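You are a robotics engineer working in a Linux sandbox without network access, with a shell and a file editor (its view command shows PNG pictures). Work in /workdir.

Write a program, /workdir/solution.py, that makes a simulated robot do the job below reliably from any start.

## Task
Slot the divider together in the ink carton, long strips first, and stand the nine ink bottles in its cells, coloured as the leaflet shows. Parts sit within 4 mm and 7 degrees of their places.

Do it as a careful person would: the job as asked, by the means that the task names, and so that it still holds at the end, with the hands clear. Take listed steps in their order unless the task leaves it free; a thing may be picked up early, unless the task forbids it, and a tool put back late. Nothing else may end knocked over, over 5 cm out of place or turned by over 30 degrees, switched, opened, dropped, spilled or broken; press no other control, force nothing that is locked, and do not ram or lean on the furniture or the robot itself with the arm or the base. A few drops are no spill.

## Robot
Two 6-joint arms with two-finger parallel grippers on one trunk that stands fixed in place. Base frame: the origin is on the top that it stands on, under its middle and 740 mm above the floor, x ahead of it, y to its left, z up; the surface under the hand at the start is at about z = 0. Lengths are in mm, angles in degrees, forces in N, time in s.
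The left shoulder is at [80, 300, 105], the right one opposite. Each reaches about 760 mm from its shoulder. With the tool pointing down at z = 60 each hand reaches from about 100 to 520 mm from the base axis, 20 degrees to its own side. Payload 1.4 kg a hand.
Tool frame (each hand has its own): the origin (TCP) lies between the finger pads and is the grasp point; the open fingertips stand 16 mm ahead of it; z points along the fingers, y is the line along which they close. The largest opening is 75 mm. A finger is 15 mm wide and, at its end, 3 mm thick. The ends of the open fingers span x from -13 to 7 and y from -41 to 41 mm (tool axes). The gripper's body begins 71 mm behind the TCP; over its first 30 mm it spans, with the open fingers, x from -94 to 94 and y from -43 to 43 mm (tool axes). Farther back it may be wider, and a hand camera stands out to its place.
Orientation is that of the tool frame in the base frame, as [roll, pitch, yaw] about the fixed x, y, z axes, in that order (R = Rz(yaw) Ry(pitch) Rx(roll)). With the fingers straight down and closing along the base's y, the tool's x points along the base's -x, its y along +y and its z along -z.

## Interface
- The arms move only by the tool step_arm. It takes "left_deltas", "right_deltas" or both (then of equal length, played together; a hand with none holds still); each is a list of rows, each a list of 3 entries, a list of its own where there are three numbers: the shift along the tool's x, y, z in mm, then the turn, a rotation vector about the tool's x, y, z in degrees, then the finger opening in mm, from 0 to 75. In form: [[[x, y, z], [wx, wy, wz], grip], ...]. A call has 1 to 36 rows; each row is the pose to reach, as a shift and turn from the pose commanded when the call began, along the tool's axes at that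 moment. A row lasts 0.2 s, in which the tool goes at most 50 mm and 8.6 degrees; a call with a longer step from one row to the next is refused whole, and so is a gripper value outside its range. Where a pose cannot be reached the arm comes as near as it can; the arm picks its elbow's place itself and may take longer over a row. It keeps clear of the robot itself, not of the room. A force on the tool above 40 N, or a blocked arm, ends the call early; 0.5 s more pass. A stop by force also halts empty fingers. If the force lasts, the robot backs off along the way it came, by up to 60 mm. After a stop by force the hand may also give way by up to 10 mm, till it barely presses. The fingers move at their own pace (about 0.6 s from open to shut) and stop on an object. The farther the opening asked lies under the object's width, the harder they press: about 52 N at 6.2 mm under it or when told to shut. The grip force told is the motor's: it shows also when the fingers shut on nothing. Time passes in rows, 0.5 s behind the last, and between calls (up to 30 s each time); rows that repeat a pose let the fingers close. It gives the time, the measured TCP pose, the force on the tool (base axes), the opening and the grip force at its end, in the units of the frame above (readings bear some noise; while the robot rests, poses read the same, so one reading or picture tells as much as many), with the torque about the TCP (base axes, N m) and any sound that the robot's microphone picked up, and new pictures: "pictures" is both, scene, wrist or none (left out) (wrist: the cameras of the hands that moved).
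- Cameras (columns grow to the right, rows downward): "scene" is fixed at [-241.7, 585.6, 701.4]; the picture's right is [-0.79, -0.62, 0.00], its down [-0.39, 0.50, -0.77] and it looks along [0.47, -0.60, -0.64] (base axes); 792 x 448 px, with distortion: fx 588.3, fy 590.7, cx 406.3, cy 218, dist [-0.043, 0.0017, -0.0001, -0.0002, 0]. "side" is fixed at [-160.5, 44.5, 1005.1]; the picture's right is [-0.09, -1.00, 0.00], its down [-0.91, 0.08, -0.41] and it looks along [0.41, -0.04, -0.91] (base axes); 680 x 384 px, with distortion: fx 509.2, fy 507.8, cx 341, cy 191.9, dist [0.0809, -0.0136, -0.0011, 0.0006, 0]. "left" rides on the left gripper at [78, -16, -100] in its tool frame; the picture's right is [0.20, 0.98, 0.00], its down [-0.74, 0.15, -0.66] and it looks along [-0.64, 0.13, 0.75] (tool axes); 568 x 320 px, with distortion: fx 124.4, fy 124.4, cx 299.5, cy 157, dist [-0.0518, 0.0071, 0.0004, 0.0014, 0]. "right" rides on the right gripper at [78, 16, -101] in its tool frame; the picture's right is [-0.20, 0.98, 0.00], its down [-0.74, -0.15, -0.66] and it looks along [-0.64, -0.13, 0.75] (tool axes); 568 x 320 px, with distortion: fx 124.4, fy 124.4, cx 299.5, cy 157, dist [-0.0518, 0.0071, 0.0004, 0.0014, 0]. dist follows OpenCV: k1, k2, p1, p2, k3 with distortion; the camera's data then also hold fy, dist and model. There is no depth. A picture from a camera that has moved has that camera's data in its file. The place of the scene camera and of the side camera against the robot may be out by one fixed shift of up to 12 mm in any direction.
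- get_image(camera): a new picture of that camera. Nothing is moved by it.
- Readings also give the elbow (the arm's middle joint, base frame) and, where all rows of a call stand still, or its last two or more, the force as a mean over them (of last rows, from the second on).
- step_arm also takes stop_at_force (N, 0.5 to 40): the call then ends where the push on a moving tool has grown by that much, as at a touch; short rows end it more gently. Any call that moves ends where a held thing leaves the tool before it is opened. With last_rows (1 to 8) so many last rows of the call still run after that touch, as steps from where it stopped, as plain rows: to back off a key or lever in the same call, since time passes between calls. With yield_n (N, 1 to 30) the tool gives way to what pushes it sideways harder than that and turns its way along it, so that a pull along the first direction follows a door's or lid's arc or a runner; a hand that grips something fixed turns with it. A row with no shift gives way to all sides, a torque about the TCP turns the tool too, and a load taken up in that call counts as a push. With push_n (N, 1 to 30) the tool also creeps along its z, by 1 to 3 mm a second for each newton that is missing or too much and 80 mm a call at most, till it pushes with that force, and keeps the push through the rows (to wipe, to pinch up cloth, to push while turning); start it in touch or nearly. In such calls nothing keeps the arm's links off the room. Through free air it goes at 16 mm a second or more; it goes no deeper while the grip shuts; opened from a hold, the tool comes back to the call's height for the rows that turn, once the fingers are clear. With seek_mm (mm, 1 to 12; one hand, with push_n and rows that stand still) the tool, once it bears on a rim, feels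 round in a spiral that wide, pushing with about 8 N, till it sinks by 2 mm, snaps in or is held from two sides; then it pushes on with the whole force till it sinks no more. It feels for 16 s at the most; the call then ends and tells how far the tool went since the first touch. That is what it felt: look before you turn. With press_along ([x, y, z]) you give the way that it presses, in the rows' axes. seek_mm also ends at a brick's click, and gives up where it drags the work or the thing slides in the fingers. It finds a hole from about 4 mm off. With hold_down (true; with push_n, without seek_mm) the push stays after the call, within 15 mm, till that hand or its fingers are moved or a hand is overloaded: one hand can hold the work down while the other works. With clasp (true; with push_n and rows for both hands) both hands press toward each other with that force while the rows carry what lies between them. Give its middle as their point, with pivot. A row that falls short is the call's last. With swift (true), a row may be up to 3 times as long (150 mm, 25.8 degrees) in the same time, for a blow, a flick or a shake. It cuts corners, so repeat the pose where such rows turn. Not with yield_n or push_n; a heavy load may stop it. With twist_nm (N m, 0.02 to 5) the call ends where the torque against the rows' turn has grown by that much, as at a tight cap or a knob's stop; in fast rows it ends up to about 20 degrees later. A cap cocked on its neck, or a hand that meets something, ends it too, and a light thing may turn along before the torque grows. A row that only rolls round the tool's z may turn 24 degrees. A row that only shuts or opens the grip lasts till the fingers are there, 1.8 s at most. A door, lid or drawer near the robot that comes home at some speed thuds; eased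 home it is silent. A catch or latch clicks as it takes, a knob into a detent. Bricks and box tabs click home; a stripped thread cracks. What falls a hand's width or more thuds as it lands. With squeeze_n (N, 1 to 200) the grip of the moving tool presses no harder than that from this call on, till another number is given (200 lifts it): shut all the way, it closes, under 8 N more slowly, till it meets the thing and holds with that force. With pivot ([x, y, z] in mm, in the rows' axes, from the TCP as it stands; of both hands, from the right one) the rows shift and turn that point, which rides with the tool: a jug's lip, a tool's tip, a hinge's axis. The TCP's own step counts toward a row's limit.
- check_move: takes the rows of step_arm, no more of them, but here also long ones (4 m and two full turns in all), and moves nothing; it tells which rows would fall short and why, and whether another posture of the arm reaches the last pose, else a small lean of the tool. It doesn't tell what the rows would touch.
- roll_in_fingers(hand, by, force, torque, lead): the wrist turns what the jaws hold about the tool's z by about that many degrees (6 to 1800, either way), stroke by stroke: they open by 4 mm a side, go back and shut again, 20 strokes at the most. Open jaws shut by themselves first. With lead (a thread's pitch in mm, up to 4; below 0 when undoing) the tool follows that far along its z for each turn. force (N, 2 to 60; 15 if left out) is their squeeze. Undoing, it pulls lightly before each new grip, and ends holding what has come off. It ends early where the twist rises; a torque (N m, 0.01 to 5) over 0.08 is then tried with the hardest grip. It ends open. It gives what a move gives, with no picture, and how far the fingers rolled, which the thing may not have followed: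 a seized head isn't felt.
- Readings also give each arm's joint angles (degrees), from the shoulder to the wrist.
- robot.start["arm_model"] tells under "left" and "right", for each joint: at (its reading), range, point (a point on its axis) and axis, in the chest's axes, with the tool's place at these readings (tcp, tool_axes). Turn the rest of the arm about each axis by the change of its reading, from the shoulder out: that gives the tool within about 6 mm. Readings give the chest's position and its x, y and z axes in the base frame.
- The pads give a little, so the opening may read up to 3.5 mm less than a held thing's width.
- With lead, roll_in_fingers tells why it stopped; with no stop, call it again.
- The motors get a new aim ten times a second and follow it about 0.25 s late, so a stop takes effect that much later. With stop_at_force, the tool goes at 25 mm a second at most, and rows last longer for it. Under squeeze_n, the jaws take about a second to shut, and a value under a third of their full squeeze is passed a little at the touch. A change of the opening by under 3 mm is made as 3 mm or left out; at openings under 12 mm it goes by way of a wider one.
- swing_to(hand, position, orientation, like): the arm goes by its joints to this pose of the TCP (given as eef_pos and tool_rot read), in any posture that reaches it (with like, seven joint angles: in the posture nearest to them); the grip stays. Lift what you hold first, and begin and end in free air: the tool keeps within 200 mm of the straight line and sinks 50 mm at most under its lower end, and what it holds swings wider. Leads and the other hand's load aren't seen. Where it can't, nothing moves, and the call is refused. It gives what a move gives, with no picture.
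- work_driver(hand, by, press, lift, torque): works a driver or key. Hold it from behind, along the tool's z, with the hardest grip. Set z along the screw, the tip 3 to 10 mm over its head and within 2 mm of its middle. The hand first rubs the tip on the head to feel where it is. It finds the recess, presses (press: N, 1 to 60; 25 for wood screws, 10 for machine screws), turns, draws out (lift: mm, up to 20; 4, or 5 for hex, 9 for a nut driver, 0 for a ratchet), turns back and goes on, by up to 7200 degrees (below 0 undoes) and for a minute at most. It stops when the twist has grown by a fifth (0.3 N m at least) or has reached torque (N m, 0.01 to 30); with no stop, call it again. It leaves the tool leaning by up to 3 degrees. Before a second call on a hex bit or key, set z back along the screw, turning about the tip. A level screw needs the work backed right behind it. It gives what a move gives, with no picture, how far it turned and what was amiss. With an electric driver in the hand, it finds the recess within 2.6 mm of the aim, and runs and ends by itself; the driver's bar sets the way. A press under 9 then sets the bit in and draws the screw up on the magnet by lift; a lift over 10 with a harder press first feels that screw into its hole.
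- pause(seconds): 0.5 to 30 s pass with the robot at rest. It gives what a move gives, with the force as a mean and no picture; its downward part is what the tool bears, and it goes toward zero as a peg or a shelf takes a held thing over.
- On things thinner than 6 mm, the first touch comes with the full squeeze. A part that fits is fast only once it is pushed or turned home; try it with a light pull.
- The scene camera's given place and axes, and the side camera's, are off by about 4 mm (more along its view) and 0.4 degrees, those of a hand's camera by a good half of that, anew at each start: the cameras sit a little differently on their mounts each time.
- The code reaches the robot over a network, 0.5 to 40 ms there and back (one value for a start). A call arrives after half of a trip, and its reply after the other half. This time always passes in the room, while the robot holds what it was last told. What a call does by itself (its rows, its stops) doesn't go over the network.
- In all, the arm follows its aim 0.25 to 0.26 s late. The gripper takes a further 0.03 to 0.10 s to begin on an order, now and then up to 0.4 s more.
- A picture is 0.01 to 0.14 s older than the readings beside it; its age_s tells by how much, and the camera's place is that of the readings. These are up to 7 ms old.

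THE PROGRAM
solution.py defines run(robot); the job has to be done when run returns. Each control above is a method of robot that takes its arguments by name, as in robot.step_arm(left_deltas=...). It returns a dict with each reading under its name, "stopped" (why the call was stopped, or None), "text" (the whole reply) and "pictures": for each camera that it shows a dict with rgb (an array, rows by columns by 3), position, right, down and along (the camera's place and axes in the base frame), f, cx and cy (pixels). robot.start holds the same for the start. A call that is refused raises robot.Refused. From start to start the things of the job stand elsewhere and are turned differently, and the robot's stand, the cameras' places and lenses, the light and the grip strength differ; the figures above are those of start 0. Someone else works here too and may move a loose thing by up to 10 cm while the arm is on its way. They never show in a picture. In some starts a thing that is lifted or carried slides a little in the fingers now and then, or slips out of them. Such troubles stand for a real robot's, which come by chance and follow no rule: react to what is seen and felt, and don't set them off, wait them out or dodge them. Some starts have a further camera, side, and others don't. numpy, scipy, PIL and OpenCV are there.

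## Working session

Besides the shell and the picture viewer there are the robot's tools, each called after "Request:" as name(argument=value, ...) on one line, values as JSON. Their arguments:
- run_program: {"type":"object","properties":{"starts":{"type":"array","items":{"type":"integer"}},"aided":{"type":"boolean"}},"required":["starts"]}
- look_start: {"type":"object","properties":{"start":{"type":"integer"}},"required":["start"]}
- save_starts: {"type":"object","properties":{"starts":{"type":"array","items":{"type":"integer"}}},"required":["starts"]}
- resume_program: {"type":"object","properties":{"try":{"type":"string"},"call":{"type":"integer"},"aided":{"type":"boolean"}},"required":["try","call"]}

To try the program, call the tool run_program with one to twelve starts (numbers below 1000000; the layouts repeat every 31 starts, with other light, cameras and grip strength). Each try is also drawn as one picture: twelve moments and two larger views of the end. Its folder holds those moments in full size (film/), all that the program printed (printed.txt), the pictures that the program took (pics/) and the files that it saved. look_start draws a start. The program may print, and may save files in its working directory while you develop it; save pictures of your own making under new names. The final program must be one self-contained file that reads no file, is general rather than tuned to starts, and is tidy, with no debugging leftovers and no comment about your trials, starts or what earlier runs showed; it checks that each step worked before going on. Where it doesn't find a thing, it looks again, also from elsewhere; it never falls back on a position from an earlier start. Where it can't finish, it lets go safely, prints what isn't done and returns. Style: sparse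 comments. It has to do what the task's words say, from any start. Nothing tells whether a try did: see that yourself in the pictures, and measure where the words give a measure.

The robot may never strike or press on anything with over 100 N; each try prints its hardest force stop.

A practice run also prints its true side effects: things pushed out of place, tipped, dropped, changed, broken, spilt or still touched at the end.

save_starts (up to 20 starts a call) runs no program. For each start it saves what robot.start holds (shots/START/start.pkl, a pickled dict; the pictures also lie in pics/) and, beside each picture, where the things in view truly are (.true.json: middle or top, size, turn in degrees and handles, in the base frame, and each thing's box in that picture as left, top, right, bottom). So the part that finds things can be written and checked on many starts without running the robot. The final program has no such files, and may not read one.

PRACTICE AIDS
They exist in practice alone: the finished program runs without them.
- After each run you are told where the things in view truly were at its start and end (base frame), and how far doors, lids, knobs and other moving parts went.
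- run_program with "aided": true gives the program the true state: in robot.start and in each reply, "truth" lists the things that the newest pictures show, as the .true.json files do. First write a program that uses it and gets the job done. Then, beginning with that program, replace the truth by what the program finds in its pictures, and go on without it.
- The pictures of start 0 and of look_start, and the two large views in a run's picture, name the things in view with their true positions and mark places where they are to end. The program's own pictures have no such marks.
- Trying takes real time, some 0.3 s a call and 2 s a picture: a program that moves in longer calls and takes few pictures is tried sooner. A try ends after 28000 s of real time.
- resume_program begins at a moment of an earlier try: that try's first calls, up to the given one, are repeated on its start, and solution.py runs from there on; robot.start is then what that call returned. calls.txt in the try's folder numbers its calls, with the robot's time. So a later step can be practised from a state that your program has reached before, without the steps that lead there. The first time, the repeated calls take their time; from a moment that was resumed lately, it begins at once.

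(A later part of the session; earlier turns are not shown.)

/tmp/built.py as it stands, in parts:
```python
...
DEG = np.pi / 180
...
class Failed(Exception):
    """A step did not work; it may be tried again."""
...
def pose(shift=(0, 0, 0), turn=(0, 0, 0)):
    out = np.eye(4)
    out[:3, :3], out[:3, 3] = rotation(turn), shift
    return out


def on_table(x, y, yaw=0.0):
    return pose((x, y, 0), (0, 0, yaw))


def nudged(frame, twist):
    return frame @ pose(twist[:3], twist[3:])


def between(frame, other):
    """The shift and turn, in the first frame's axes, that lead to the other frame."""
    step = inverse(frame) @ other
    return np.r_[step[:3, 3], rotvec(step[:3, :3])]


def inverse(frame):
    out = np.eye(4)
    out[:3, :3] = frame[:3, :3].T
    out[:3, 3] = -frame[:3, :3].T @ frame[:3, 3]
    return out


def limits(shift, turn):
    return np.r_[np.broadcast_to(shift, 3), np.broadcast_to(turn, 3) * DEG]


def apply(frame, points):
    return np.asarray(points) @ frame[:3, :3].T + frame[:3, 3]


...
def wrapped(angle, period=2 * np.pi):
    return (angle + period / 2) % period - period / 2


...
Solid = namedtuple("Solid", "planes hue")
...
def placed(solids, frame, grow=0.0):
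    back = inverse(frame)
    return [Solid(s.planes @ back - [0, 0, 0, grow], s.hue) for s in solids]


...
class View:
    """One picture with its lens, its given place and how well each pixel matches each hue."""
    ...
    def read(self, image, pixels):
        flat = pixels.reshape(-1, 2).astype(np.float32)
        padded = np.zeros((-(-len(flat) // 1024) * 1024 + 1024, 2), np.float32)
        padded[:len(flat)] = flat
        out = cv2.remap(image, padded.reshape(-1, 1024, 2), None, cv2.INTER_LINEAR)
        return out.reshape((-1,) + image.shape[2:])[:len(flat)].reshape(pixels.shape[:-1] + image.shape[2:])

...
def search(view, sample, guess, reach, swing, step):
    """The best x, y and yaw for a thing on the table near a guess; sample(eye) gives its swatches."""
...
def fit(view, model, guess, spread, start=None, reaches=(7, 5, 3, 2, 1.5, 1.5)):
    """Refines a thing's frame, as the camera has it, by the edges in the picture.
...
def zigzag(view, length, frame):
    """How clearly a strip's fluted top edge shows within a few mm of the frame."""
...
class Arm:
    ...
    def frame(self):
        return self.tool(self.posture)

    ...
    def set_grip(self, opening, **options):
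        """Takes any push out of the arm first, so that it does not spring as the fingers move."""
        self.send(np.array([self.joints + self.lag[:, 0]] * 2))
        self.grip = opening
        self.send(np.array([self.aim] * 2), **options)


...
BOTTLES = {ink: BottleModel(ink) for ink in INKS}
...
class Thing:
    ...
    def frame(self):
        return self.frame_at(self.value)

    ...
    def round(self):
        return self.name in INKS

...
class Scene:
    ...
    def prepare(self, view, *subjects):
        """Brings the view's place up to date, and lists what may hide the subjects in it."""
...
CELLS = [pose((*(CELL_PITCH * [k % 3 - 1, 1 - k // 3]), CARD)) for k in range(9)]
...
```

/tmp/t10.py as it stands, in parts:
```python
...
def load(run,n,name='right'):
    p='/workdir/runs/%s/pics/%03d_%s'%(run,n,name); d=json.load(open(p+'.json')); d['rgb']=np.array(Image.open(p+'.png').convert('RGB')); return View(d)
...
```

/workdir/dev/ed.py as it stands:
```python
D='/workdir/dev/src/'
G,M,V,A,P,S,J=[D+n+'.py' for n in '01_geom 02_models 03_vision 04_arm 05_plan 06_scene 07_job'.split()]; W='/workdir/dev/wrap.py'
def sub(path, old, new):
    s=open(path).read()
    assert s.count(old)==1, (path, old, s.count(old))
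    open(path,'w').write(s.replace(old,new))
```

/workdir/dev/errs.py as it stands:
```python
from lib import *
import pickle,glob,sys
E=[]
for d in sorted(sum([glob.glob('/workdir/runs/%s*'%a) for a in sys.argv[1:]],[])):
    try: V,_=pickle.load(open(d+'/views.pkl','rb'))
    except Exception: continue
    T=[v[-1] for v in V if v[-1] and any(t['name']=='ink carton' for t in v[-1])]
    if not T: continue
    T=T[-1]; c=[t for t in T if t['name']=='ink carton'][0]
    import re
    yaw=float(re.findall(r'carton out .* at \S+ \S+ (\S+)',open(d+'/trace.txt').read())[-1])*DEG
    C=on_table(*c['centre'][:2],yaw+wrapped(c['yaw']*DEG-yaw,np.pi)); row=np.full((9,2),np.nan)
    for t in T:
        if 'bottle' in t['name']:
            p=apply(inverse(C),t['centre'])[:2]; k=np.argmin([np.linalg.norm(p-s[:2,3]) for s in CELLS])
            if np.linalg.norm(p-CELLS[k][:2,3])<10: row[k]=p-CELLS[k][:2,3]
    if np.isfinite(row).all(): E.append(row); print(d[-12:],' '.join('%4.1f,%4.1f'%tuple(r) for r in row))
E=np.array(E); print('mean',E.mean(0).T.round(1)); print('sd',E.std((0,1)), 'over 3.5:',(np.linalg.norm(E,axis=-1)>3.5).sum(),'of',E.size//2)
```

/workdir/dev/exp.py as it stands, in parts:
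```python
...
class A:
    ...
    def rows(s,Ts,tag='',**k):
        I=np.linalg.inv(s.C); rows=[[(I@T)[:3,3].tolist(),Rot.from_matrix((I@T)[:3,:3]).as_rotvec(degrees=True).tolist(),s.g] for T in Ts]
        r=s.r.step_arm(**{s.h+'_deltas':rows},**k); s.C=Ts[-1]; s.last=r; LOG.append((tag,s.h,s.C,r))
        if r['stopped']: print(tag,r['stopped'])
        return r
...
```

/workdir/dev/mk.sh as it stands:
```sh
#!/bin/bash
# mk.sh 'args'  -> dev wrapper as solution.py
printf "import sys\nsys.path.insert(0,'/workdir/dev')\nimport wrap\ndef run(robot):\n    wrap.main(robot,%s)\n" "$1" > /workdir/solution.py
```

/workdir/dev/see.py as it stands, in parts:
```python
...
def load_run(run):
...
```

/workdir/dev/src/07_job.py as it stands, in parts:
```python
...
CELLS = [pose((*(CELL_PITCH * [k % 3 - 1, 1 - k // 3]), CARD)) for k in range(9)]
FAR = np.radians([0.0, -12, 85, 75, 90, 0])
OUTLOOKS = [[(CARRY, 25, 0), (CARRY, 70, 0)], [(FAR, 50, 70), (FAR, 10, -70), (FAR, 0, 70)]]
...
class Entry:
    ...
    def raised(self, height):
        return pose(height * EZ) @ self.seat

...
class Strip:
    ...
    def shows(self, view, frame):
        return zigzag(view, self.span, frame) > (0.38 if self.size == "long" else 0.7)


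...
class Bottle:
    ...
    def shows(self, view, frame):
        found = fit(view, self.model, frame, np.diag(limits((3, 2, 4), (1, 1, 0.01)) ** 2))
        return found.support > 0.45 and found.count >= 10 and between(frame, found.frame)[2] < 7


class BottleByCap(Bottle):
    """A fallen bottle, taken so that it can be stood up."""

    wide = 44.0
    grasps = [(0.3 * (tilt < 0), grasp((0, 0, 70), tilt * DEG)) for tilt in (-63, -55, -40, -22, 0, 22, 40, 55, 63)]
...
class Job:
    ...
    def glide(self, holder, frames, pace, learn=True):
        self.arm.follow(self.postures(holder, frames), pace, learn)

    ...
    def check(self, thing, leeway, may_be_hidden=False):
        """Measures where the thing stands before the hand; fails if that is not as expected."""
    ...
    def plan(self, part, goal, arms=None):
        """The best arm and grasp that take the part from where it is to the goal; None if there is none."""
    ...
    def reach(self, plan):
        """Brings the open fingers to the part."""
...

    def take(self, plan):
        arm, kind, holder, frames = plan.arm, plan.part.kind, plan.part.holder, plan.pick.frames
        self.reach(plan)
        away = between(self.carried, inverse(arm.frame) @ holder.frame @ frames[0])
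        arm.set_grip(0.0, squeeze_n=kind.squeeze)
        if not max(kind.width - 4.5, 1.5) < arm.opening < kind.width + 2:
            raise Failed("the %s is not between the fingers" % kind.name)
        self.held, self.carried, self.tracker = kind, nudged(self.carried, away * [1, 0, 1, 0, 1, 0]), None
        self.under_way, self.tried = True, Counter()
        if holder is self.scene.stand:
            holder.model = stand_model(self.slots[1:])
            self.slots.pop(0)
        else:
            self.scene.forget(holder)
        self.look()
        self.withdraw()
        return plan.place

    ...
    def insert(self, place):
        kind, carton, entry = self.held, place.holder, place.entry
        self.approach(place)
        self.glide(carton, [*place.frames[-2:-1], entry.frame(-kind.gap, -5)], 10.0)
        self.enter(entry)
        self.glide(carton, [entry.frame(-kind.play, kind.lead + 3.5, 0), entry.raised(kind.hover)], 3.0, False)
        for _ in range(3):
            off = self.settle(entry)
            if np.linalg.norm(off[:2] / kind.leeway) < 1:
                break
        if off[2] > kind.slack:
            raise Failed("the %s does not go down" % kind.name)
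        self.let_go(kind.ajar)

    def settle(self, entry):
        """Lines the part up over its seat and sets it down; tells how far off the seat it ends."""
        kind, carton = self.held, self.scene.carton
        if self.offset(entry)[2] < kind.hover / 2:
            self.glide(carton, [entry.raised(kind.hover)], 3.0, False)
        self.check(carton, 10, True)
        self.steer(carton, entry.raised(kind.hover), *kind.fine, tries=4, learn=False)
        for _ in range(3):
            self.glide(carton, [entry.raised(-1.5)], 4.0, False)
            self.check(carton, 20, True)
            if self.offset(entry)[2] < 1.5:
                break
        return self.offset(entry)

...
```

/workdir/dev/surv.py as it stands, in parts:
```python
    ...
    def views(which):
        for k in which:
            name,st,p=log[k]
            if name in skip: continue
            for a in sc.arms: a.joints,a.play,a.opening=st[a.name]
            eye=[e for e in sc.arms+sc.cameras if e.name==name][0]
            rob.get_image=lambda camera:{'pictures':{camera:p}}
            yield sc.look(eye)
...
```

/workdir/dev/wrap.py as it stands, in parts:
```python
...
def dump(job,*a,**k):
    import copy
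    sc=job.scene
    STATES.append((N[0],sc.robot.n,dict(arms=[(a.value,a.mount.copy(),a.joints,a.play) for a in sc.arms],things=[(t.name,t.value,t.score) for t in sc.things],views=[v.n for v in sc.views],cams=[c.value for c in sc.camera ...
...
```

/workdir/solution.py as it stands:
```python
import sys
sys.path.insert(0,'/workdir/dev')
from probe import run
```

```bash
cd /workdir; sed -n 620,690p runs/026_start214/trace.txt | grep -v "go#" | cut -c1-200; echo; sed -n 757,826p runs/026_start214/trace.txt | grep -v "go#" | cut -c1-200
```

```text
1374 PLAN green call 490 right cost 2.3 tilt 32 x -3 pick -30 place -0 way [-0. -1. -0.] angle 14 Thing [ 471.6 -539.1    0.1]
1379   pic 169 green out 2.6 sup 0.94 n 50 surp 2 at 471.8 -539.3 3.1 | rel 2.9 3.6 88.9 1.1 0.4 -30.1
1382   pic 170 green out 1.7 sup 0.93 n 53 surp 5 at 472.4 -539.7 3.1 | rel -0.6 1.6 22.5 0.0 -0.3 -29.6
1382     steer 0.8 -1.3 1.1 2.5 0.1 -0.2 0.4
1383   pic 171 green out 0.9 sup 0.88 n 53 surp 6 at 472.9 -539.8 3.0 | rel 1.6 0.5 2.5 0.2 -0.5 -30.1
1384     steer 0.9 1.4 0.5 1.2 0.1 -0.5 0.2
1386     grip (0.0,) 25.9
1387   pic 172 held 0.89 1.8 -0.3 -1.8 0.1 -1.6 -0.0 w 25.9 
1396   pic 173 held 0.86 -0.7 -0.1 0.2 0.0 0.4 -0.0 w 25.9 
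1396   pic 173 carton out 1.6 sup 0.82 n 75 surp 1 at 404.0 -359.9 -2.6 | rel 52.7 2.2 93.9 0.1 0.6 0.9 | true-est -2.2 0.7 2.6 tilt 2
1399   pic 174 held 0.89 -0.0 0.0 -0.1 -0.0 0.1 -0.0 w 25.9 
1399   pic 174 carton out 0.7 sup 0.95 n 67 surp 0 at 404.1 -360.1 -2.6 | rel 52.8 1.2 55.6 13.6 0.1 0.1 | true-est -1.5 -1.1 2.0 tilt 13
1400     steer 0.9 1.2 -0.8 0.2 -0.4 -0.2 0.3
1402     steer 0.6 0.6 1.2 0.0 0.2 -0.1 -0.2
1403   pic 175 held 0.75 0.3 -0.2 -0.1 -0.0 -0.3 -0.0 w 25.9 
1403   pic 175 carton out 0.7 sup 0.98 n 69 surp 1 at 404.6 -359.9 -2.4 | rel 53.4 4.2 46.4 14.6 -0.4 -0.4 | true-est -1.8 -0.4 1.4 tilt 14
1403     depths 4.7 -5.5
1403     steer 0.4 0.4 0.6 0.3 0.2 -0.4 -0.4
1410   pic 176 held 0.87 -0.4 0.1 0.1 -0.0 0.3 -0.0 w 25.9 
1410   pic 176 carton out 1.2 sup 0.93 n 72 surp 3 at 404.0 -359.8 -2.5 | rel 53.8 -4.7 33.2 0.2 -0.0 -0.3 | true-est -2.6 -0.4 2.3 tilt 1
1410     depths 12.9 12.8
1414   pic 177 held 0.00 0.5 -0.1 0.7 0.0 -0.4 -0.0 w 25.9 SLID
1415   pic 177 carton out 1.1 sup 0.98 n 72 surp 1 at 403.5 -360.2 -2.4 | rel 53.5 1.3 7.4 0.2 -0.0 -0.4 | true-est -2.5 -0.4 2.1 tilt 1
1417     steer 0.8 0.7 0.1 -0.4 0.5 -0.1 -3.3
1419   pic 178 held 0.00 -0.1 -0.0 0.9 0.0 0.1 0.0 w 25.9 SLID
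1419   pic 178 carton out 0.3 sup 0.98 n 71 surp 0 at 403.3 -360.1 -2.5 | rel 53.7 1.6 2.0 0.2 -0.2 -0.1 | true-est -3.5 0.2 2.5 tilt 1
1419     settled 0.7 1.6 -2.0
1422   pic 179 held 0.00 0.2 -0.0 0.2 0.0 -0.1 0.0 w 25.9 SLID
1423   pic 179 carton out 0.6 sup 0.98 n 75 surp 1 at 403.5 -360.3 -2.6 | rel 50.8 1.1 8.0 0.1 0.3 0.3 | true-est -3.0 0.6 2.5 tilt 2
1425     steer 0.7 -0.6 0.1 0.7 -0.3 -0.0 0.8
1427   pic 180 held 0.00 0.1 -0.0 1.2 -0.0 -0.1 0.0 w 25.9 SLID
1427   pic 180 carton out 0.4 sup 0.98 n 70 surp 1 at 403.4 -360.7 -2.5 | rel 51.9 1.8 2.1 0.2 -0.0 -0.2 | true-est -2.9 0.1 2.4 tilt 1
1427     settled -1.1 1.8 -1.9
1430   pic 181 held 0.00 -0.1 0.1 0.7 -0.1 0.1 0.0 w 25.9 SLID
1430   pic 181 carton out 0.4 sup 0.98 n 73 surp 0 at 403.2 -360.6 -2.5 | rel 50.3 -1.7 6.4 -0.1 0.4 -0.0 | true-est -3.5 0.3 2.1 tilt 2
1432     steer 0.7 0.1 0.6 -0.5 0.8 -0.1 -1.6
1433   pic 182 held 0.00 -0.2 0.1 0.3 -0.0 0.1 0.0 w 25.9 SLID
1434   pic 182 carton out 0.4 sup 1.00 n 72 surp 0 at 403.4 -360.6 -2.5 | rel 52.4 0.1 2.0 -0.1 -0.1 -0.0 | true-est -3.2 -0.4 2.5 tilt 1
1434     settled -0.6 0.1 -2.0
1436     grip (36.0,) 35.7
1439   pic 183 carton out 1.7 sup 0.74 n 83 surp 0 at 404.0 -360.6 -2.6 | rel l(-1.2 -24.1 25.0)2 s(-27.1 1.1 25.0)3 l(-0.8 23.0 25.0)0 s(25.1 -1.1 25.0)2
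1439 CHECK True pic 183 0.95 19 -3.4 0.2 0.2
1442 PLAN red call 538 right cost 1.3 tilt 12 x -1 pick -75 place -45 way [-0. -1. -0.] angle 9 Thing [ 101.5 -512.    -0. ]

1503 PLAN green call 584 right cost 4.3 tilt 6 x 0 pick -75 place -45 way [-0. -1. -0.] angle 9 Thing [ 141.7 -364.     0. ]
1506   pic 199 green out 2.1 sup 0.93 n 43 surp 2 at 142.8 -364.0 0.1 | rel 42.8 -33.4 104.6 0.2 -21.5 -74.8
1509   pic 200 green out 0.4 sup 0.92 n 44 surp 0 at 142.5 -363.6 0.0 | rel 1.3 -0.4 20.7 0.1 -0.1 -74.5
1509     steer 0.4 0.8 1.2 0.7 0.1 -0.0 0.5
1510   pic 201 green out 0.2 sup 0.88 n 43 surp 0 at 142.5 -363.7 0.1 | rel -0.3 1.2 -0.0 0.0 -0.3 -75.0
1510     steer 0.8 -1.2 0.1 -0.0 0.2 -0.2 0.0
1512     grip (0.0,) 25.5
1513   pic 202 held 0.84 -0.0 -0.4 0.6 0.1 -0.2 0.0 w 25.5 
1520   pic 203 held 0.87 0.8 -0.2 -1.8 0.1 -0.6 -0.0 w 25.5 
1520   pic 203 carton out 2.5 sup 0.95 n 112 surp 1 at 404.1 -361.4 -2.7 | rel 0.8 -43.6 87.8 0.3 -4.9 -44.0 | true-est -0.3 0.4 2.9 tilt 4
1523   pic 204 held 0.78 -0.3 -0.1 0.4 0.0 0.4 -0.0 w 25.5 
1524   pic 204 carton out 0.8 sup 0.92 n 105 surp 1 at 404.4 -361.0 -2.7 | rel -0.1 -42.1 57.4 7.7 4.3 -43.9 | true-est 0.0 0.9 2.5 tilt 8
1524     steer 0.8 -1.0 0.8 -0.8 -0.8 0.6 1.0
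1526     steer 0.7 -1.3 -0.7 -0.0 -0.5 0.2 -0.4
1526   pic 205 held 0.83 0.2 -0.0 -0.1 -0.0 -0.1 0.0 w 25.5 
1527   pic 205 carton out 0.6 sup 0.95 n 101 surp 1 at 404.4 -360.8 -2.5 | rel -1.5 -43.5 47.5 7.7 3.8 -45.4 | true-est -1.1 0.1 2.4 tilt 8
1527     depths 5.4 -4.4
1527     steer 0.8 -1.0 -1.2 -0.5 -0.6 0.2 -0.5
1531   pic 206 held 0.72 0.2 -0.1 -0.3 0.0 -0.1 0.0 w 25.5 
1531   pic 206 carton out 0.7 sup 0.98 n 89 surp 0 at 404.4 -361.3 -2.5 | rel 1.0 -50.1 35.9 0.5 -0.2 -45.3 | true-est -1.0 1.3 2.6 tilt 0
1531     depths 14.2 10.0
1537   pic 207 held 0.78 2.2 0.2 -1.1 -0.1 -1.7 -0.0 w 25.5 
1537   pic 207 carton out 0.3 sup 1.00 n 86 surp 1 at 404.6 -361.4 -2.4 | rel 0.7 -46.0 4.9 -0.9 -1.4 -45.4 | true-est -1.6 1.0 3.6 tilt 1
1543     steer 0.7 -0.6 0.3 -0.5 -0.4 0.0 -2.9
1545   pic 208 held 0.00 -0.8 0.0 0.7 -0.0 0.7 0.0 w 25.5 SLID
1545   pic 208 carton out 0.5 sup 1.00 n 82 surp 1 at 405.0 -361.2 -2.6 | rel -1.8 -45.9 0.9 0.0 0.3 -45.1 | true-est -1.8 1.8 3.6 tilt 2
1545     settled -2.1 -0.5 -3.1
1548   pic 209 held 0.71 1.1 -0.1 -0.8 0.1 -0.9 -0.0 w 25.5 
1548   pic 209 carton out 0.1 sup 1.00 n 86 surp 0 at 405.2 -361.3 -2.7 | rel -1.6 -46.7 7.7 -0.3 -0.5 -44.8 | true-est -1.7 2.2 4.8 tilt 3
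1549     steer 0.6 0.2 -0.3 -0.4 -0.5 -0.9 -3.8
1551   pic 210 held 0.64 0.5 0.0 -0.2 -0.0 -0.4 -0.0 w 25.5 
1551   pic 210 carton out 0.3 sup 1.00 n 84 surp 0 at 405.2 -361.5 -2.7 | rel 2.4 -47.1 3.9 -0.4 -1.0 -45.5 | true-est -1.3 1.6 4.6 tilt 2
1551     settled 1.8 1.6 -0.1
1554   pic 211 held 0.67 -0.8 -0.1 0.4 0.0 0.6 -0.0 w 25.5 
1554   pic 211 carton out 0.6 sup 0.98 n 86 surp 0 at 404.9 -361.2 -2.7 | rel 1.4 -46.3 10.3 0.2 0.1 -44.7 | true-est -1.9 1.4 4.2 tilt 3
1557     steer 1.0 0.4 0.3 2.0 0.0 0.2 1.7
1559   pic 212 held 0.71 -0.3 0.1 0.6 -0.1 0.3 -0.0 w 25.5 
1559   pic 212 carton out 1.0 sup 1.00 n 82 surp 2 at 405.3 -361.4 -2.5 | rel -1.3 -46.5 1.9 -0.2 0.3 -45.4 | true-est -1.3 1.4 3.6 tilt 3
1559     settled -1.3 -0.6 -2.1
1562     grip (36.0,) 35.7
1565   pic 213 carton out 1.4 sup 0.88 n 117 surp 1 at 405.6 -361.9 -2.8 | rel l(-0.2 -22.0 25.0)0 s(-27.1 1.1 25.0)1 l(0.2 24.0 25.0)0 s(26.0 0.9 25.0)1
1565 CHECK True pic 213 0.91 20 -3.1 1.9 -1.2
1567 PLAN blue call 630 right cost 1.9 tilt 22 x -2 pick -60 place 0 way [-0. -1. -0.] angle 9 Thing [ 288.8 -691.7   -0.1]
```

```bash
cd /workdir/dev; ls ../runs | sed 's/_.*//' | sort | uniq -c | tr '\n' ';'; echo; PYTHONPATH=.:$PYTHONPATH python errs.py 02 2>&1 | tail -50; cat /tmp/t5_5.txt
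```

```text
      1 003;      1 004;      1 006;      1 007;      1 008;      6 009;      2 010;      1 011;      1 012;     10 013;      1 014;      2 015;      4 016;      8 017;      6 018;      6 019;      8 020;     12 021;      1 022;     12 023;      2 024;     12 025;      8 026;      1 027;      2 028;
/020_start33 -0.8,-1.0 -1.2,-2.1 -0.3,-1.5  1.0,-1.0 -0.2,-1.0  0.6,-1.3 -0.1,-0.5 -0.3,-0.7  1.5,-1.2
/020_start38 -2.6,-3.0 -3.2,-1.5 -2.3,-1.7 -1.8, 0.6 -2.8, 1.1 -2.7,-0.9 -0.4, 2.8 -1.6, 0.2 -4.3,-0.7
/020_start43  0.7,-0.4  2.1,-1.6 -0.9,-0.3  1.7, 1.5  0.9, 1.1  0.2,-0.4  2.0,-0.6  0.0, 0.8  1.3, 0.6
/021_start48 -0.5,-2.1  1.7, 1.0 -0.3, 0.2  2.0,-0.2  0.0, 1.0  0.1, 3.1 -0.6, 0.8  1.4, 1.9  0.4,-0.9
/021_start50  0.0, 0.0  1.0, 0.0  0.0, 0.0  1.0, 3.0 -2.0, 1.0  0.0, 2.0  1.0, 0.0  1.0, 1.0 -2.0, 1.0
/021_start51  1.3,-0.7 -2.7,-0.5 -3.3,-1.7 -1.5, 1.7  0.8, 1.2 -0.1, 1.0 -0.6, 0.9  2.2,-1.6 -0.5, 1.9
/021_start53  2.2, 0.7 -0.8,-0.8 -2.6, 0.6 -0.1, 0.7 -0.9, 1.1 -2.8, 1.5 -0.3, 1.6 -0.3,-0.1  0.8,-0.9
/021_start55 -0.3, 0.8 -1.1, 0.4 -1.7, 0.9 -1.1, 1.7 -1.8, 2.2 -1.5, 1.6  0.0, 2.3 -0.7, 1.8  0.4, 0.2
/021_start56 -0.3,-1.6 -0.1,-1.9  1.0,-2.1 -0.2, 1.3  1.0, 0.1  1.1, 0.8  2.3,-2.7  0.2, 0.9  0.3, 1.6
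/021_start58 -0.4,-0.6 -1.1,-2.0  0.0,-2.2  2.0,-1.6 -3.0,-0.2 -0.9, 0.6  2.1, 0.3 -0.6,-1.2  0.4, 0.6
025_start212 -2.2,-0.5  1.1, 0.4  0.5,-1.2 -0.5, 2.4  0.9, 1.1 -2.0, 2.3  1.6, 0.4 -2.0,-0.5  2.0, 2.5
025_start213  0.7,-1.5  0.9,-2.8 -1.9,-3.3  1.9,-0.6  1.0, 0.1  1.1,-0.2 -0.9, 0.1  0.3,-0.1 -0.6, 0.5
025_start215  1.0,-2.0 -1.0,-2.0 -2.0,-1.0 -1.0, 1.0  0.0,-1.0  1.0, 1.0 -1.0, 2.0 -2.0, 2.0 -2.0, 1.0
025_start216  0.0, 1.0  2.0, 1.0  1.0,-1.0  0.0, 0.0  1.0, 0.0 -2.0, 2.0 -2.0, 3.0 -1.0, 0.0  1.0, 3.0
025_start217 -1.4,-1.8 -0.4,-1.0  1.5, 1.9  0.9, 0.3 -0.0, 0.0 -2.1, 2.7  2.5,-1.7  2.5, 0.1  2.5, 0.8
025_start218  0.0,-1.8 -2.9,-1.3 -1.3,-0.9 -2.0, 0.9 -0.9, 0.5  2.1, 1.3 -1.0,-1.3 -1.1, 2.3  2.6, 0.4
025_start221 -1.6, 1.0 -0.2, 0.4 -0.1,-2.1  1.0, 3.4 -2.6, 3.3 -3.5, 1.0 -1.9, 2.4 -0.5, 1.7 -2.4,-0.5
025_start223  0.3,-1.2  2.5,-0.1 -0.5, 0.3  3.0, 1.6  0.9,-1.1  1.1, 1.2  1.6, 1.6  0.5,-0.1  2.7, 2.0
026_start214  2.4,-0.7  1.4, 0.1  2.4,-0.0  2.0, 0.2 -0.0, 1.0 -4.0,-0.3 -1.4, 1.1 -3.5, 2.9 -0.3,-0.2
026_start219 -2.0,-2.1 -1.6, 1.2  0.3,-1.6  0.9, 0.6  0.9,-1.1 -0.7, 2.4 -0.4, 0.6  0.8, 0.8 -1.1, 1.3
026_start225 -0.4,-1.7 -1.5, 1.0  0.6,-0.1 -0.1, 1.2 -0.1, 1.0 -1.1, 2.7 -0.6, 0.1 -0.6, 1.9  0.4, 1.7
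026_start226  0.6,-0.1  0.6,-1.0 -0.3, 0.2 -1.1,-1.1 -0.9, 2.0  0.1, 1.1 -0.6, 0.8  0.4, 2.0 -0.6, 1.1
mean [[-0.1 -0.2 -0.5  0.4 -0.3 -0.7  0.1 -0.2  0.1]
 [-0.9 -0.6 -0.8  0.8  0.6  1.1  0.6  0.7  0.7]]
sd [1.49 1.4 ] over 3.5: 12 of 198
```

```bash
cd /workdir/dev; sed -n 1,60p see.py; cat lib.py
```

```text
# see.py run ncols scale crop pic[h]...   (h: only the held model; r: raw)
from lib import *
import pickle,sys,glob
def load_run(run):
    d=sorted(glob.glob('/workdir/runs/'+run+'*'))[0]
    V,FT=pickle.load(open(d+'/views.pkl','rb')); views={}; fits=[]
    for n,name,rgb,focal,centre,dist,frame,truth in V:
        v=View(dict(rgb=rgb,f=focal[0],fy=focal[1],cx=centre[0]+.5,cy=centre[1]+.5,dist=dist,right=frame[:3,0],down=frame[:3,1],along=frame[:3,2],position=frame[:3,3])); v.truth=truth; v.name=name; views[n]=v
    for n,tag,(cls,hue,lines,solids),fr,front,extra in FT:
        if cls=='BottleModel': m=BOTTLES[hue]
        else: m=Model(); m.lines=lines; m.solids=[Solid(*s) for s in solids]
        fits.append((n,tag,m,fr,[Solid(*s) for s in front],extra))
    return views,fits
if __name__=='__main__':
    views,fits=load_run(sys.argv[1]); ims=[]; crop=tuple(map(int,sys.argv[4].split(',')))
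    for a in sys.argv[5:]:
        n=int(a.rstrip('hrt')); v=views[n]; items=[]
        for k,tag,m,fr,front,e in fits:
            if k==n and a[-1]!='r' and (tag=='held')==(a[-1]=='h'): v.in_front=front; items.append((m,fr))
        ims.append(overlay(v,items,crop,float(sys.argv[3]),a))
    sheet(ims,int(sys.argv[2]))
import glob,sys
SRC='\n'.join(open(f).read().rstrip('\n')+'\n' for f in sorted(glob.glob('/workdir/dev/src/[0-9]*.py')))
open('/tmp/built.py','w').write(SRC)
exec(compile(SRC,'/tmp/built.py','exec'),globals())
np.set_printoptions(suppress=True,linewidth=200,precision=2)
def overlay(view,items,crop=(170,0,430,220),s=3,title=''):
    x0,y0,x1,y1=crop
    im=view.rgb[y0:y1,x0:x1,::-1]; im=np.clip(im*min(3,220/np.percentile(im,99.5)),0,255).astype(np.uint8)
    im=cv2.resize(im,None,fx=s,fy=s,interpolation=cv2.INTER_CUBIC)
    for model,frame in items:
        mk=sort_edges(view,model,frame)
        if not len(mk.points): continue
        o,w=find_edges(view,mk,1.5)
        for u,k,oo,ww in zip(mk.pixels,mk.kinds,o,w):
            c=(0,0,255) if ww==0 else (255,0,255) if abs(oo)>0.8 else [(0,255,255),(255,255,0),(0,255,0),(255,255,255)][k]
            cv2.circle(im,(int(((u[0]-x0+.5)*s-.5)*16),int(((u[1]-y0+.5)*s-.5)*16)),16,c,-1,cv2.LINE_AA,4)
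    cv2.putText(im,title,(3,14),0,0.5,(255,255,255),1)
    return im
def sheet(ims,n,path='/tmp/m.png'):
    ims=list(ims); H=max(i.shape[0] for i in ims);W=max(i.shape[1] for i in ims)
    ims=[np.pad(i,((0,H-i.shape[0]),(0,W-i.shape[1]),(0,0))) for i in ims]
    while len(ims)%n: ims.append(ims[0]*0)
    cv2.imwrite(path,np.vstack([np.hstack(ims[i:i+n]) for i in range(0,len(ims),n)]))
def pose_of(r,h):
    T=np.eye(4); T[:3,:3]=Rotation.from_euler('xyz',r[h+'_tool_rot'],degrees=True).as_matrix(); T[:3,3]=r[h+'_eef_pos']; return T
def show6(v): return np.r_[v[:3],np.degrees(v[3:])]
LOG=[]
def DEBUG(*a): print(*a)
def yaw_of(frame): return np.arctan2(frame[1, 0], frame[0, 0])
```

```bash
cd /workdir/dev; cat > /tmp/e1.py <<'E'
from see import *
import re,os
D=[]
for d in sorted(glob.glob('/workdir/runs/02[156]*')):
    try: views,fits=load_run(os.path.basename(d))
    except Exception as e: continue
    L=open(d+'/trace.txt').read().split('\n'); k=0; last=None; yaw=0; sett=None
    for l in L:
        m=re.search(r'pic (\d+) carton out .* at \S+ \S+ (\S+)',l)
        if m: yaw=float(m.group(2))*DEG
        m=re.search(r'settled (\S+) (\S+) (\S+)',l)
        if m: sett=np.array(list(map(float,m.groups())))
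        m=re.search(r'PLAN (\w+)',l)
        if m: ink=m.group(1)
        m=re.search(r'CHECK True pic (\d+) (\S+) (\d+) ',l)
        if m and k<9:
            n=int(m.group(1)); v=views[n]; f=[x for x in fits if x[0]==n and x[1]=='carton']
            if f and v.truth:
                c=[t for t in v.truth if t['name']=='ink carton']; 
                if c:
                    c=c[0]; C=on_table(*c['centre'][:2],yaw+wrapped(c['yaw']*DEG-yaw,np.pi))
                    ps=[apply(inverse(C),t['centre'])[:2]-CELLS[k][:2,3] for t in v.truth if 'bottle' in t['name']]
                    p=min(ps,key=np.linalg.norm)
                    if np.linalg.norm(p)<9:
                        _,_,model,fr,front,_=f[-1]
                        front=front+placed(model.solids,fr)
                        D.append((os.path.basename(d),k,n,ink,dict(rgb=v.rgb.astype(np.uint8),f=v.focal[0],fy=v.focal[1],cx=v.centre[0]+.5,cy=v.centre[1]+.5,dist=v.dist,right=v.frame[:3,0],down=v.frame[:3,1],along=v.frame[:3,2],position=v.frame[:3,3]),fr,[tuple(s) for s in front],p,sett))
            k+=1
    print(d,len(D),flush=True)
pickle.dump(D,open('/tmp/e1.pkl','wb'))
E
PYTHONPATH=.:$PYTHONPATH python /tmp/e1.py | tail -3
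cat > /tmp/e2.py <<'E'
from lib import *
import pickle
D=pickle.load(open('/tmp/e1.pkl','rb')); R={}
T=np.array([d[7] for d in D]); S=np.array([d[8] for d in D])
print('truth sd',T.std(0),'settled err',(S[:,:2]-T).mean(0),(S[:,:2]-T).std(0))
for name,k,n,ink,pic,fr,front,p,sett in D:
    v=View(pic); v.in_front=[Solid(*s) for s in front]; seat=fr@CELLS[k]
    for key,lim in dict(old=((3,2,4),(1,1,.01)),z1=((3,3,1),(.5,.5,.01)),z0=((3,3,.1),(.1,.1,.01))).items():
        f=fit(v,BOTTLES[ink],seat,np.diag(limits(*lim)**2)); R.setdefault(key,[]).append(np.r_[between(seat,f.frame)[:3],f.support,f.count])
for key,r in R.items():
    r=np.array(r); e=r[:,:2]-T; print(key,'mean',e.mean(0),'sd',e.std(0),'max',abs(e).max(0),'z',r[:,2].mean().round(2),r[:,2].std().round(2),'sup',np.percentile(r[:,3],[1,10,50]),np.percentile(r[:,4],[1,10,50]))
pickle.dump((R,T,S,[d[:4] for d in D]),open('/tmp/e2.pkl','wb'))
E
PYTHONPATH=.:$PYTHONPATH python /tmp/e2.py; cat /tmp/t5_5.txt
```

```text
/workdir/runs/026_start225 203
/workdir/runs/026_start226 212
/workdir/runs/026_start227 217
5 0 10:NONE/99(0)
5 1
5 2Traceback (most recent call last):
  File "/tmp/e2.py", line 4, in <module>
    T=np.array([d[7] for d in D]); S=np.array([d[8] for d in D])
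                                     ~~~~~~~~^^^^^^^^^^^^^^^^^^^
ValueError: setting an array element with a sequence. The requested array has an inhomogeneous shape after 1 dimensions. The detected shape was (217,) + inhomogeneous part.
```

```bash
cd /workdir/dev; sed -i 's/S=np.array(\[d\[8\] for d in D\])/S=np.array([d[8] if d[8] is not None else np.full(3,np.nan) for d in D])/; s/(S\[:,:2\]-T).mean(0),(S\[:,:2\]-T).std(0)/np.nanmean(S[:,:2]-T,0),np.nanstd(S[:,:2]-T,0)/' /tmp/e2.py; PYTHONPATH=.:$PYTHONPATH python /tmp/e2.py; cat /tmp/t5_5.txt; uptime
```

```text
truth sd [1.49 1.57] settled err [-0.1  -0.12] [1.62 1.83]
old mean [-0.12 -0.17] sd [0.74 0.95] max [2.69 2.66] z 1.04 1.21 sup [0.52 0.68 0.86] [12. 16. 20.]
z1 mean [-0.04 -0.04] sd [0.57 0.65] max [1.98 2.07] z 0.25 0.24 sup [0.48 0.64 0.86] [11.16 15.6  20.  ]
z0 mean [-0.   -0.01] sd [0.56 0.61] max [1.91 2.21] z 0.0 0.0 sup [0.47 0.63 0.85] [11.16 15.   20.  ]
5 0 10:NONE/99(0)
5 1
5 2
5 3
5 4
 23:13:11 up 10:45,  0 users,  load average: 1.95, 1.12, 0.61
```

```bash
cd /workdir/dev; cat > /tmp/e3.py <<'E'
from lib import *
import pickle,re
R,T,S,I=pickle.load(open('/tmp/e2.pkl','rb')); rows=[]
for (name,k,n,ink),t,z0 in zip(I,T,R['z0']):
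    L=open('/workdir/runs/'+name+'/trace.txt').read().split('\n')
    i=[j for j,l in enumerate(L) if 'CHECK True pic %d '%n in l][0]
    for l in L[i::-1][:25]:
        m=re.search(r'rel (\S+) (\S+) (\S+) (\S+) (\S+) (\S+) \| true-est (\S+) (\S+) (\S+) tilt',l)
        if m:
            a=np.array(list(map(float,m.groups()))); est=a[:3]-CELLS[k][:3,3]
            if name>='025': rows.append(np.r_[est,a[6:9],t,z0[:2],k])
            break
r=np.array(rows); print(len(r))
print('est off',r[:,:3].mean(0),r[:,:3].std(0)); print('true-est',r[:,3:6].mean(0),r[:,3:6].std(0))
rel=r[:,6:8]-r[:,:2]-r[:,3:5]; print('release shift',rel.mean(0),rel.std(0))
print('final',r[:,6:8].std(0),'measured',np.histogram(np.linalg.norm(r[:,8:10],axis=1),[0,1,1.5,2,2.5,3,3.5,4,9])[0])
print(np.corrcoef(np.c_[r[:,2],r[:,3:6]].T))
print(r[np.linalg.norm(r[:,8:10],axis=1)>2.8].round(1))
E
PYTHONPATH=.:$PYTHONPATH python /tmp/e3.py
```

```text
139
est off [ 0.02 -0.12  0.01] [1.28 1.25 0.86]
true-est [-0.03  0.16  0.67] [0.79 0.91 0.95]
release shift [-0.11  0.08] [0.67 0.96]
final [1.51 1.6 ] measured [22 31 29 23 16  6 10  2]
[[ 1.    0.22  0.08 -0.84]
 [ 0.22  1.    0.08 -0.27]
 [ 0.08  0.08  1.   -0.14]
 [-0.84 -0.27 -0.14  1.  ]]
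[[-1.4  1.3 -2.3 -1.2  0.2  2.8 -1.9  1.4 -3.2  1.5  5. ]
 [-2.  -1.9  0.7  0.7  0.5 -0.2 -2.  -2.3 -2.  -3.2  2. ]
 [-0.8  1.2 -1.9 -1.2 -0.2  2.4 -2.   2.  -2.1  2.5  7. ]
 [-1.4 -0.  -0.5 -0.8  0.3  1.  -2.   1.  -2.6  1.4  5. ]
 [-1.1 -0.1 -0.4 -1.   1.   0.9 -2.   2.  -1.8  3.1  6. ]
 [-0.1  0.6  1.3  1.   1.7 -0.8  1.   3.   0.3  3.7  8. ]
 [-1.8  1.3  0.5 -0.7  0.7  0.  -2.   1.7 -2.7  1.6  5. ]
 [-1.8 -2.2 -0.6 -0.8  1.   1.1 -3.2 -2.7 -2.6 -2.9  1. ]
 [ 2.   0.2 -0.4 -0.3  0.3  0.9  2.1  1.3  2.1  2.4  5. ]
 [ 0.7 -1.9 -0.8 -0.5 -0.9  1.3  0.9 -3.3  1.3 -2.9  0. ]
 [ 2.6 -1.5 -2.6  0.5  2.2  3.1  4.   1.6  3.8  1.8  3. ]
 [-0.6  0.1 -2.  -3.2 -0.4  2.5 -4.  -0.3 -3.6  0.1  5. ]
 [-1.3  0.5 -2.1 -1.3  1.4  3.6 -3.5  2.9 -3.4  3.1  7. ]
 [-0.7 -1.2 -1.2 -1.2 -0.9  1.7 -2.  -3.2 -2.1 -3.4  5. ]
 [ 1.2 -1.1  1.2 -0.2  2.4 -0.7  1.4  4.   1.2  3.6  6. ]
 [-0.6 -0.1  0.  -1.2  0.7  0.5 -2.8 -0.6 -3.4 -0.9  5. ]
 [ 1.3 -0.3 -1.4 -0.4 -0.8  1.9  1.7 -2.1  1.  -2.9  2. ]
 [ 0.5 -0.4 -1.1 -0.5 -1.4  1.6 -1.2 -4.1 -1.  -3.2  3. ]
 [-1.4  0.3 -0.2 -0.7 -1.2  2.7 -2.  -3.  -2.4 -3.   1. ]]
```

```bash
cd /workdir/dev; cp -r src src_bak8; cat > /tmp/ed1.py <<'E'
from ed import *
sub(J,'''        return zigzag(view, self.span, frame) > (0.38 if self.size == "long" else 0.7)
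''','''        return zigzag(view, self.span, frame) > (0.38 if self.size == "long" else 0.7)
''')
sub(J,'''        return found.support > 0.45 and found.count >= 10 and between(frame, found.frame)[2] < 7
''','''        return found.support > 0.45 and found.count >= 10 and between(frame, found.frame)[2] < 7

    def astray(self, view, frame):
        """How far along the floor the bottle stands off the frame, if the picture tells."""
        found = fit(view, self.model, frame, np.diag(limits((3, 3, 0.2), (0.2, 0.2, 0.01)) ** 2))
        return between(frame, found.frame)[:3] * (found.support > 0.45 and found.count >= 11)
''')
sub(J,'''    def take(self, plan):
        arm, kind, holder, frames = plan.arm, plan.part.kind, plan.part.holder, plan.pick.frames
        self.reach(plan)
        away = between(self.carried, inverse(arm.frame) @ holder.frame @ frames[0])
        arm.set_grip(0.0, squeeze_n=kind.squeeze)
        if not max(kind.width - 4.5, 1.5) < arm.opening < kind.width + 2:
            raise Failed("the %s is not between the fingers" % kind.name)
        self.held, self.carried, self.tracker = kind, nudged(self.carried, away * [1, 0, 1, 0, 1, 0]), None
        self.under_way, self.tried = True, Counter()
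''','''    def grip(self, kind, frame):
        """Shuts the fingers on the part at this frame; they centre it between them."""
        arm = self.arm
        away = between(self.carried, inverse(arm.frame) @ frame)
        arm.set_grip(0.0, squeeze_n=kind.squeeze)
        if not max(kind.width - 4.5, 1.5) < arm.opening < kind.width + 2:
            raise Failed("the %s is not between the fingers" % kind.name)
        self.held, self.carried, self.tracker = kind, nudged(self.carried, away * [1, 0, 1, 0, 1, 0]), None

    def take(self, plan):
        holder = plan.part.holder
        self.reach(plan)
        self.grip(plan.part.kind, holder.frame @ plan.pick.frames[0])
        self.under_way, self.tried = True, Counter()
''')
sub(J,'''        self.glide(carton, [entry.frame(-kind.play, kind.lead + 3.5, 0), entry.raised(kind.hover)], 3.0, False)
        for _ in range(3):
''','''        self.glide(carton, [entry.frame(-kind.play, kind.lead + 3.5, 0), entry.raised(kind.hover)], 3.0, False)
        self.deposit(entry)
        if isinstance(kind, Bottle):
            self.centre(kind, entry)

    def centre(self, kind, entry):
        """Measures where the bottle has come to stand, and sets it down again while that is well off its place."""
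        carton = self.scene.carton
        for _ in range(3):
            view = self.check(carton, np.inf, True)
            self.scene.prepare(view)
            off = kind.astray(view, inverse(view.frame) @ carton.frame @ entry.seat)
            NOTE('astray %s' % off.round(1)) #DEV
            if np.linalg.norm(off) < CENTRED:
                break
            self.grip(kind, carton.frame @ entry.seat @ pose(off))
            self.deposit(entry)

    def deposit(self, entry):
        kind = self.held
        for _ in range(3):
''')
sub(J,'''FAR = np.radians(''','''CENTRED = 2.6
FAR = np.radians(''')
E
PYTHONPATH=.:$PYTHONPATH python /tmp/ed1.py; grep -n "def settle" -A16 src/07_job.py; cat /tmp/t5_5.txt
```

```text
552:    def settle(self, entry):
553-        """Lines the part up over its seat and sets it down; tells how far off the seat it ends."""
554-        kind, carton = self.held, self.scene.carton
555-        if self.offset(entry)[2] < kind.hover / 2:
556-            self.glide(carton, [entry.raised(kind.hover)], 3.0, False)
557-        self.check(carton, 10, True)
558-        self.steer(carton, entry.raised(kind.hover), *kind.fine, tries=4, learn=False)
559-        for _ in range(3):
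560-            self.glide(carton, [entry.raised(-1.5)], 4.0, False)
561-            self.check(carton, 20, True)
562-            if self.offset(entry)[2] < 1.5:
563-                break
564-        return self.offset(entry)
565-
566-    def offset(self, entry):
567-        return between(self.scene.carton.frame @ entry.seat, self.arm.frame @ self.carried)[:3]
568-
5 0 10:NONE/99(0)
5 1
5 2
5 3
5 4
5 5 11:r50/3.4(-37)
```

```bash
cd /workdir/dev; ./mk.sh "drops=0.1,most=1"; PYTHONPATH=.:$PYTHONPATH python -c "import lib"
```

```text
(no output)
```

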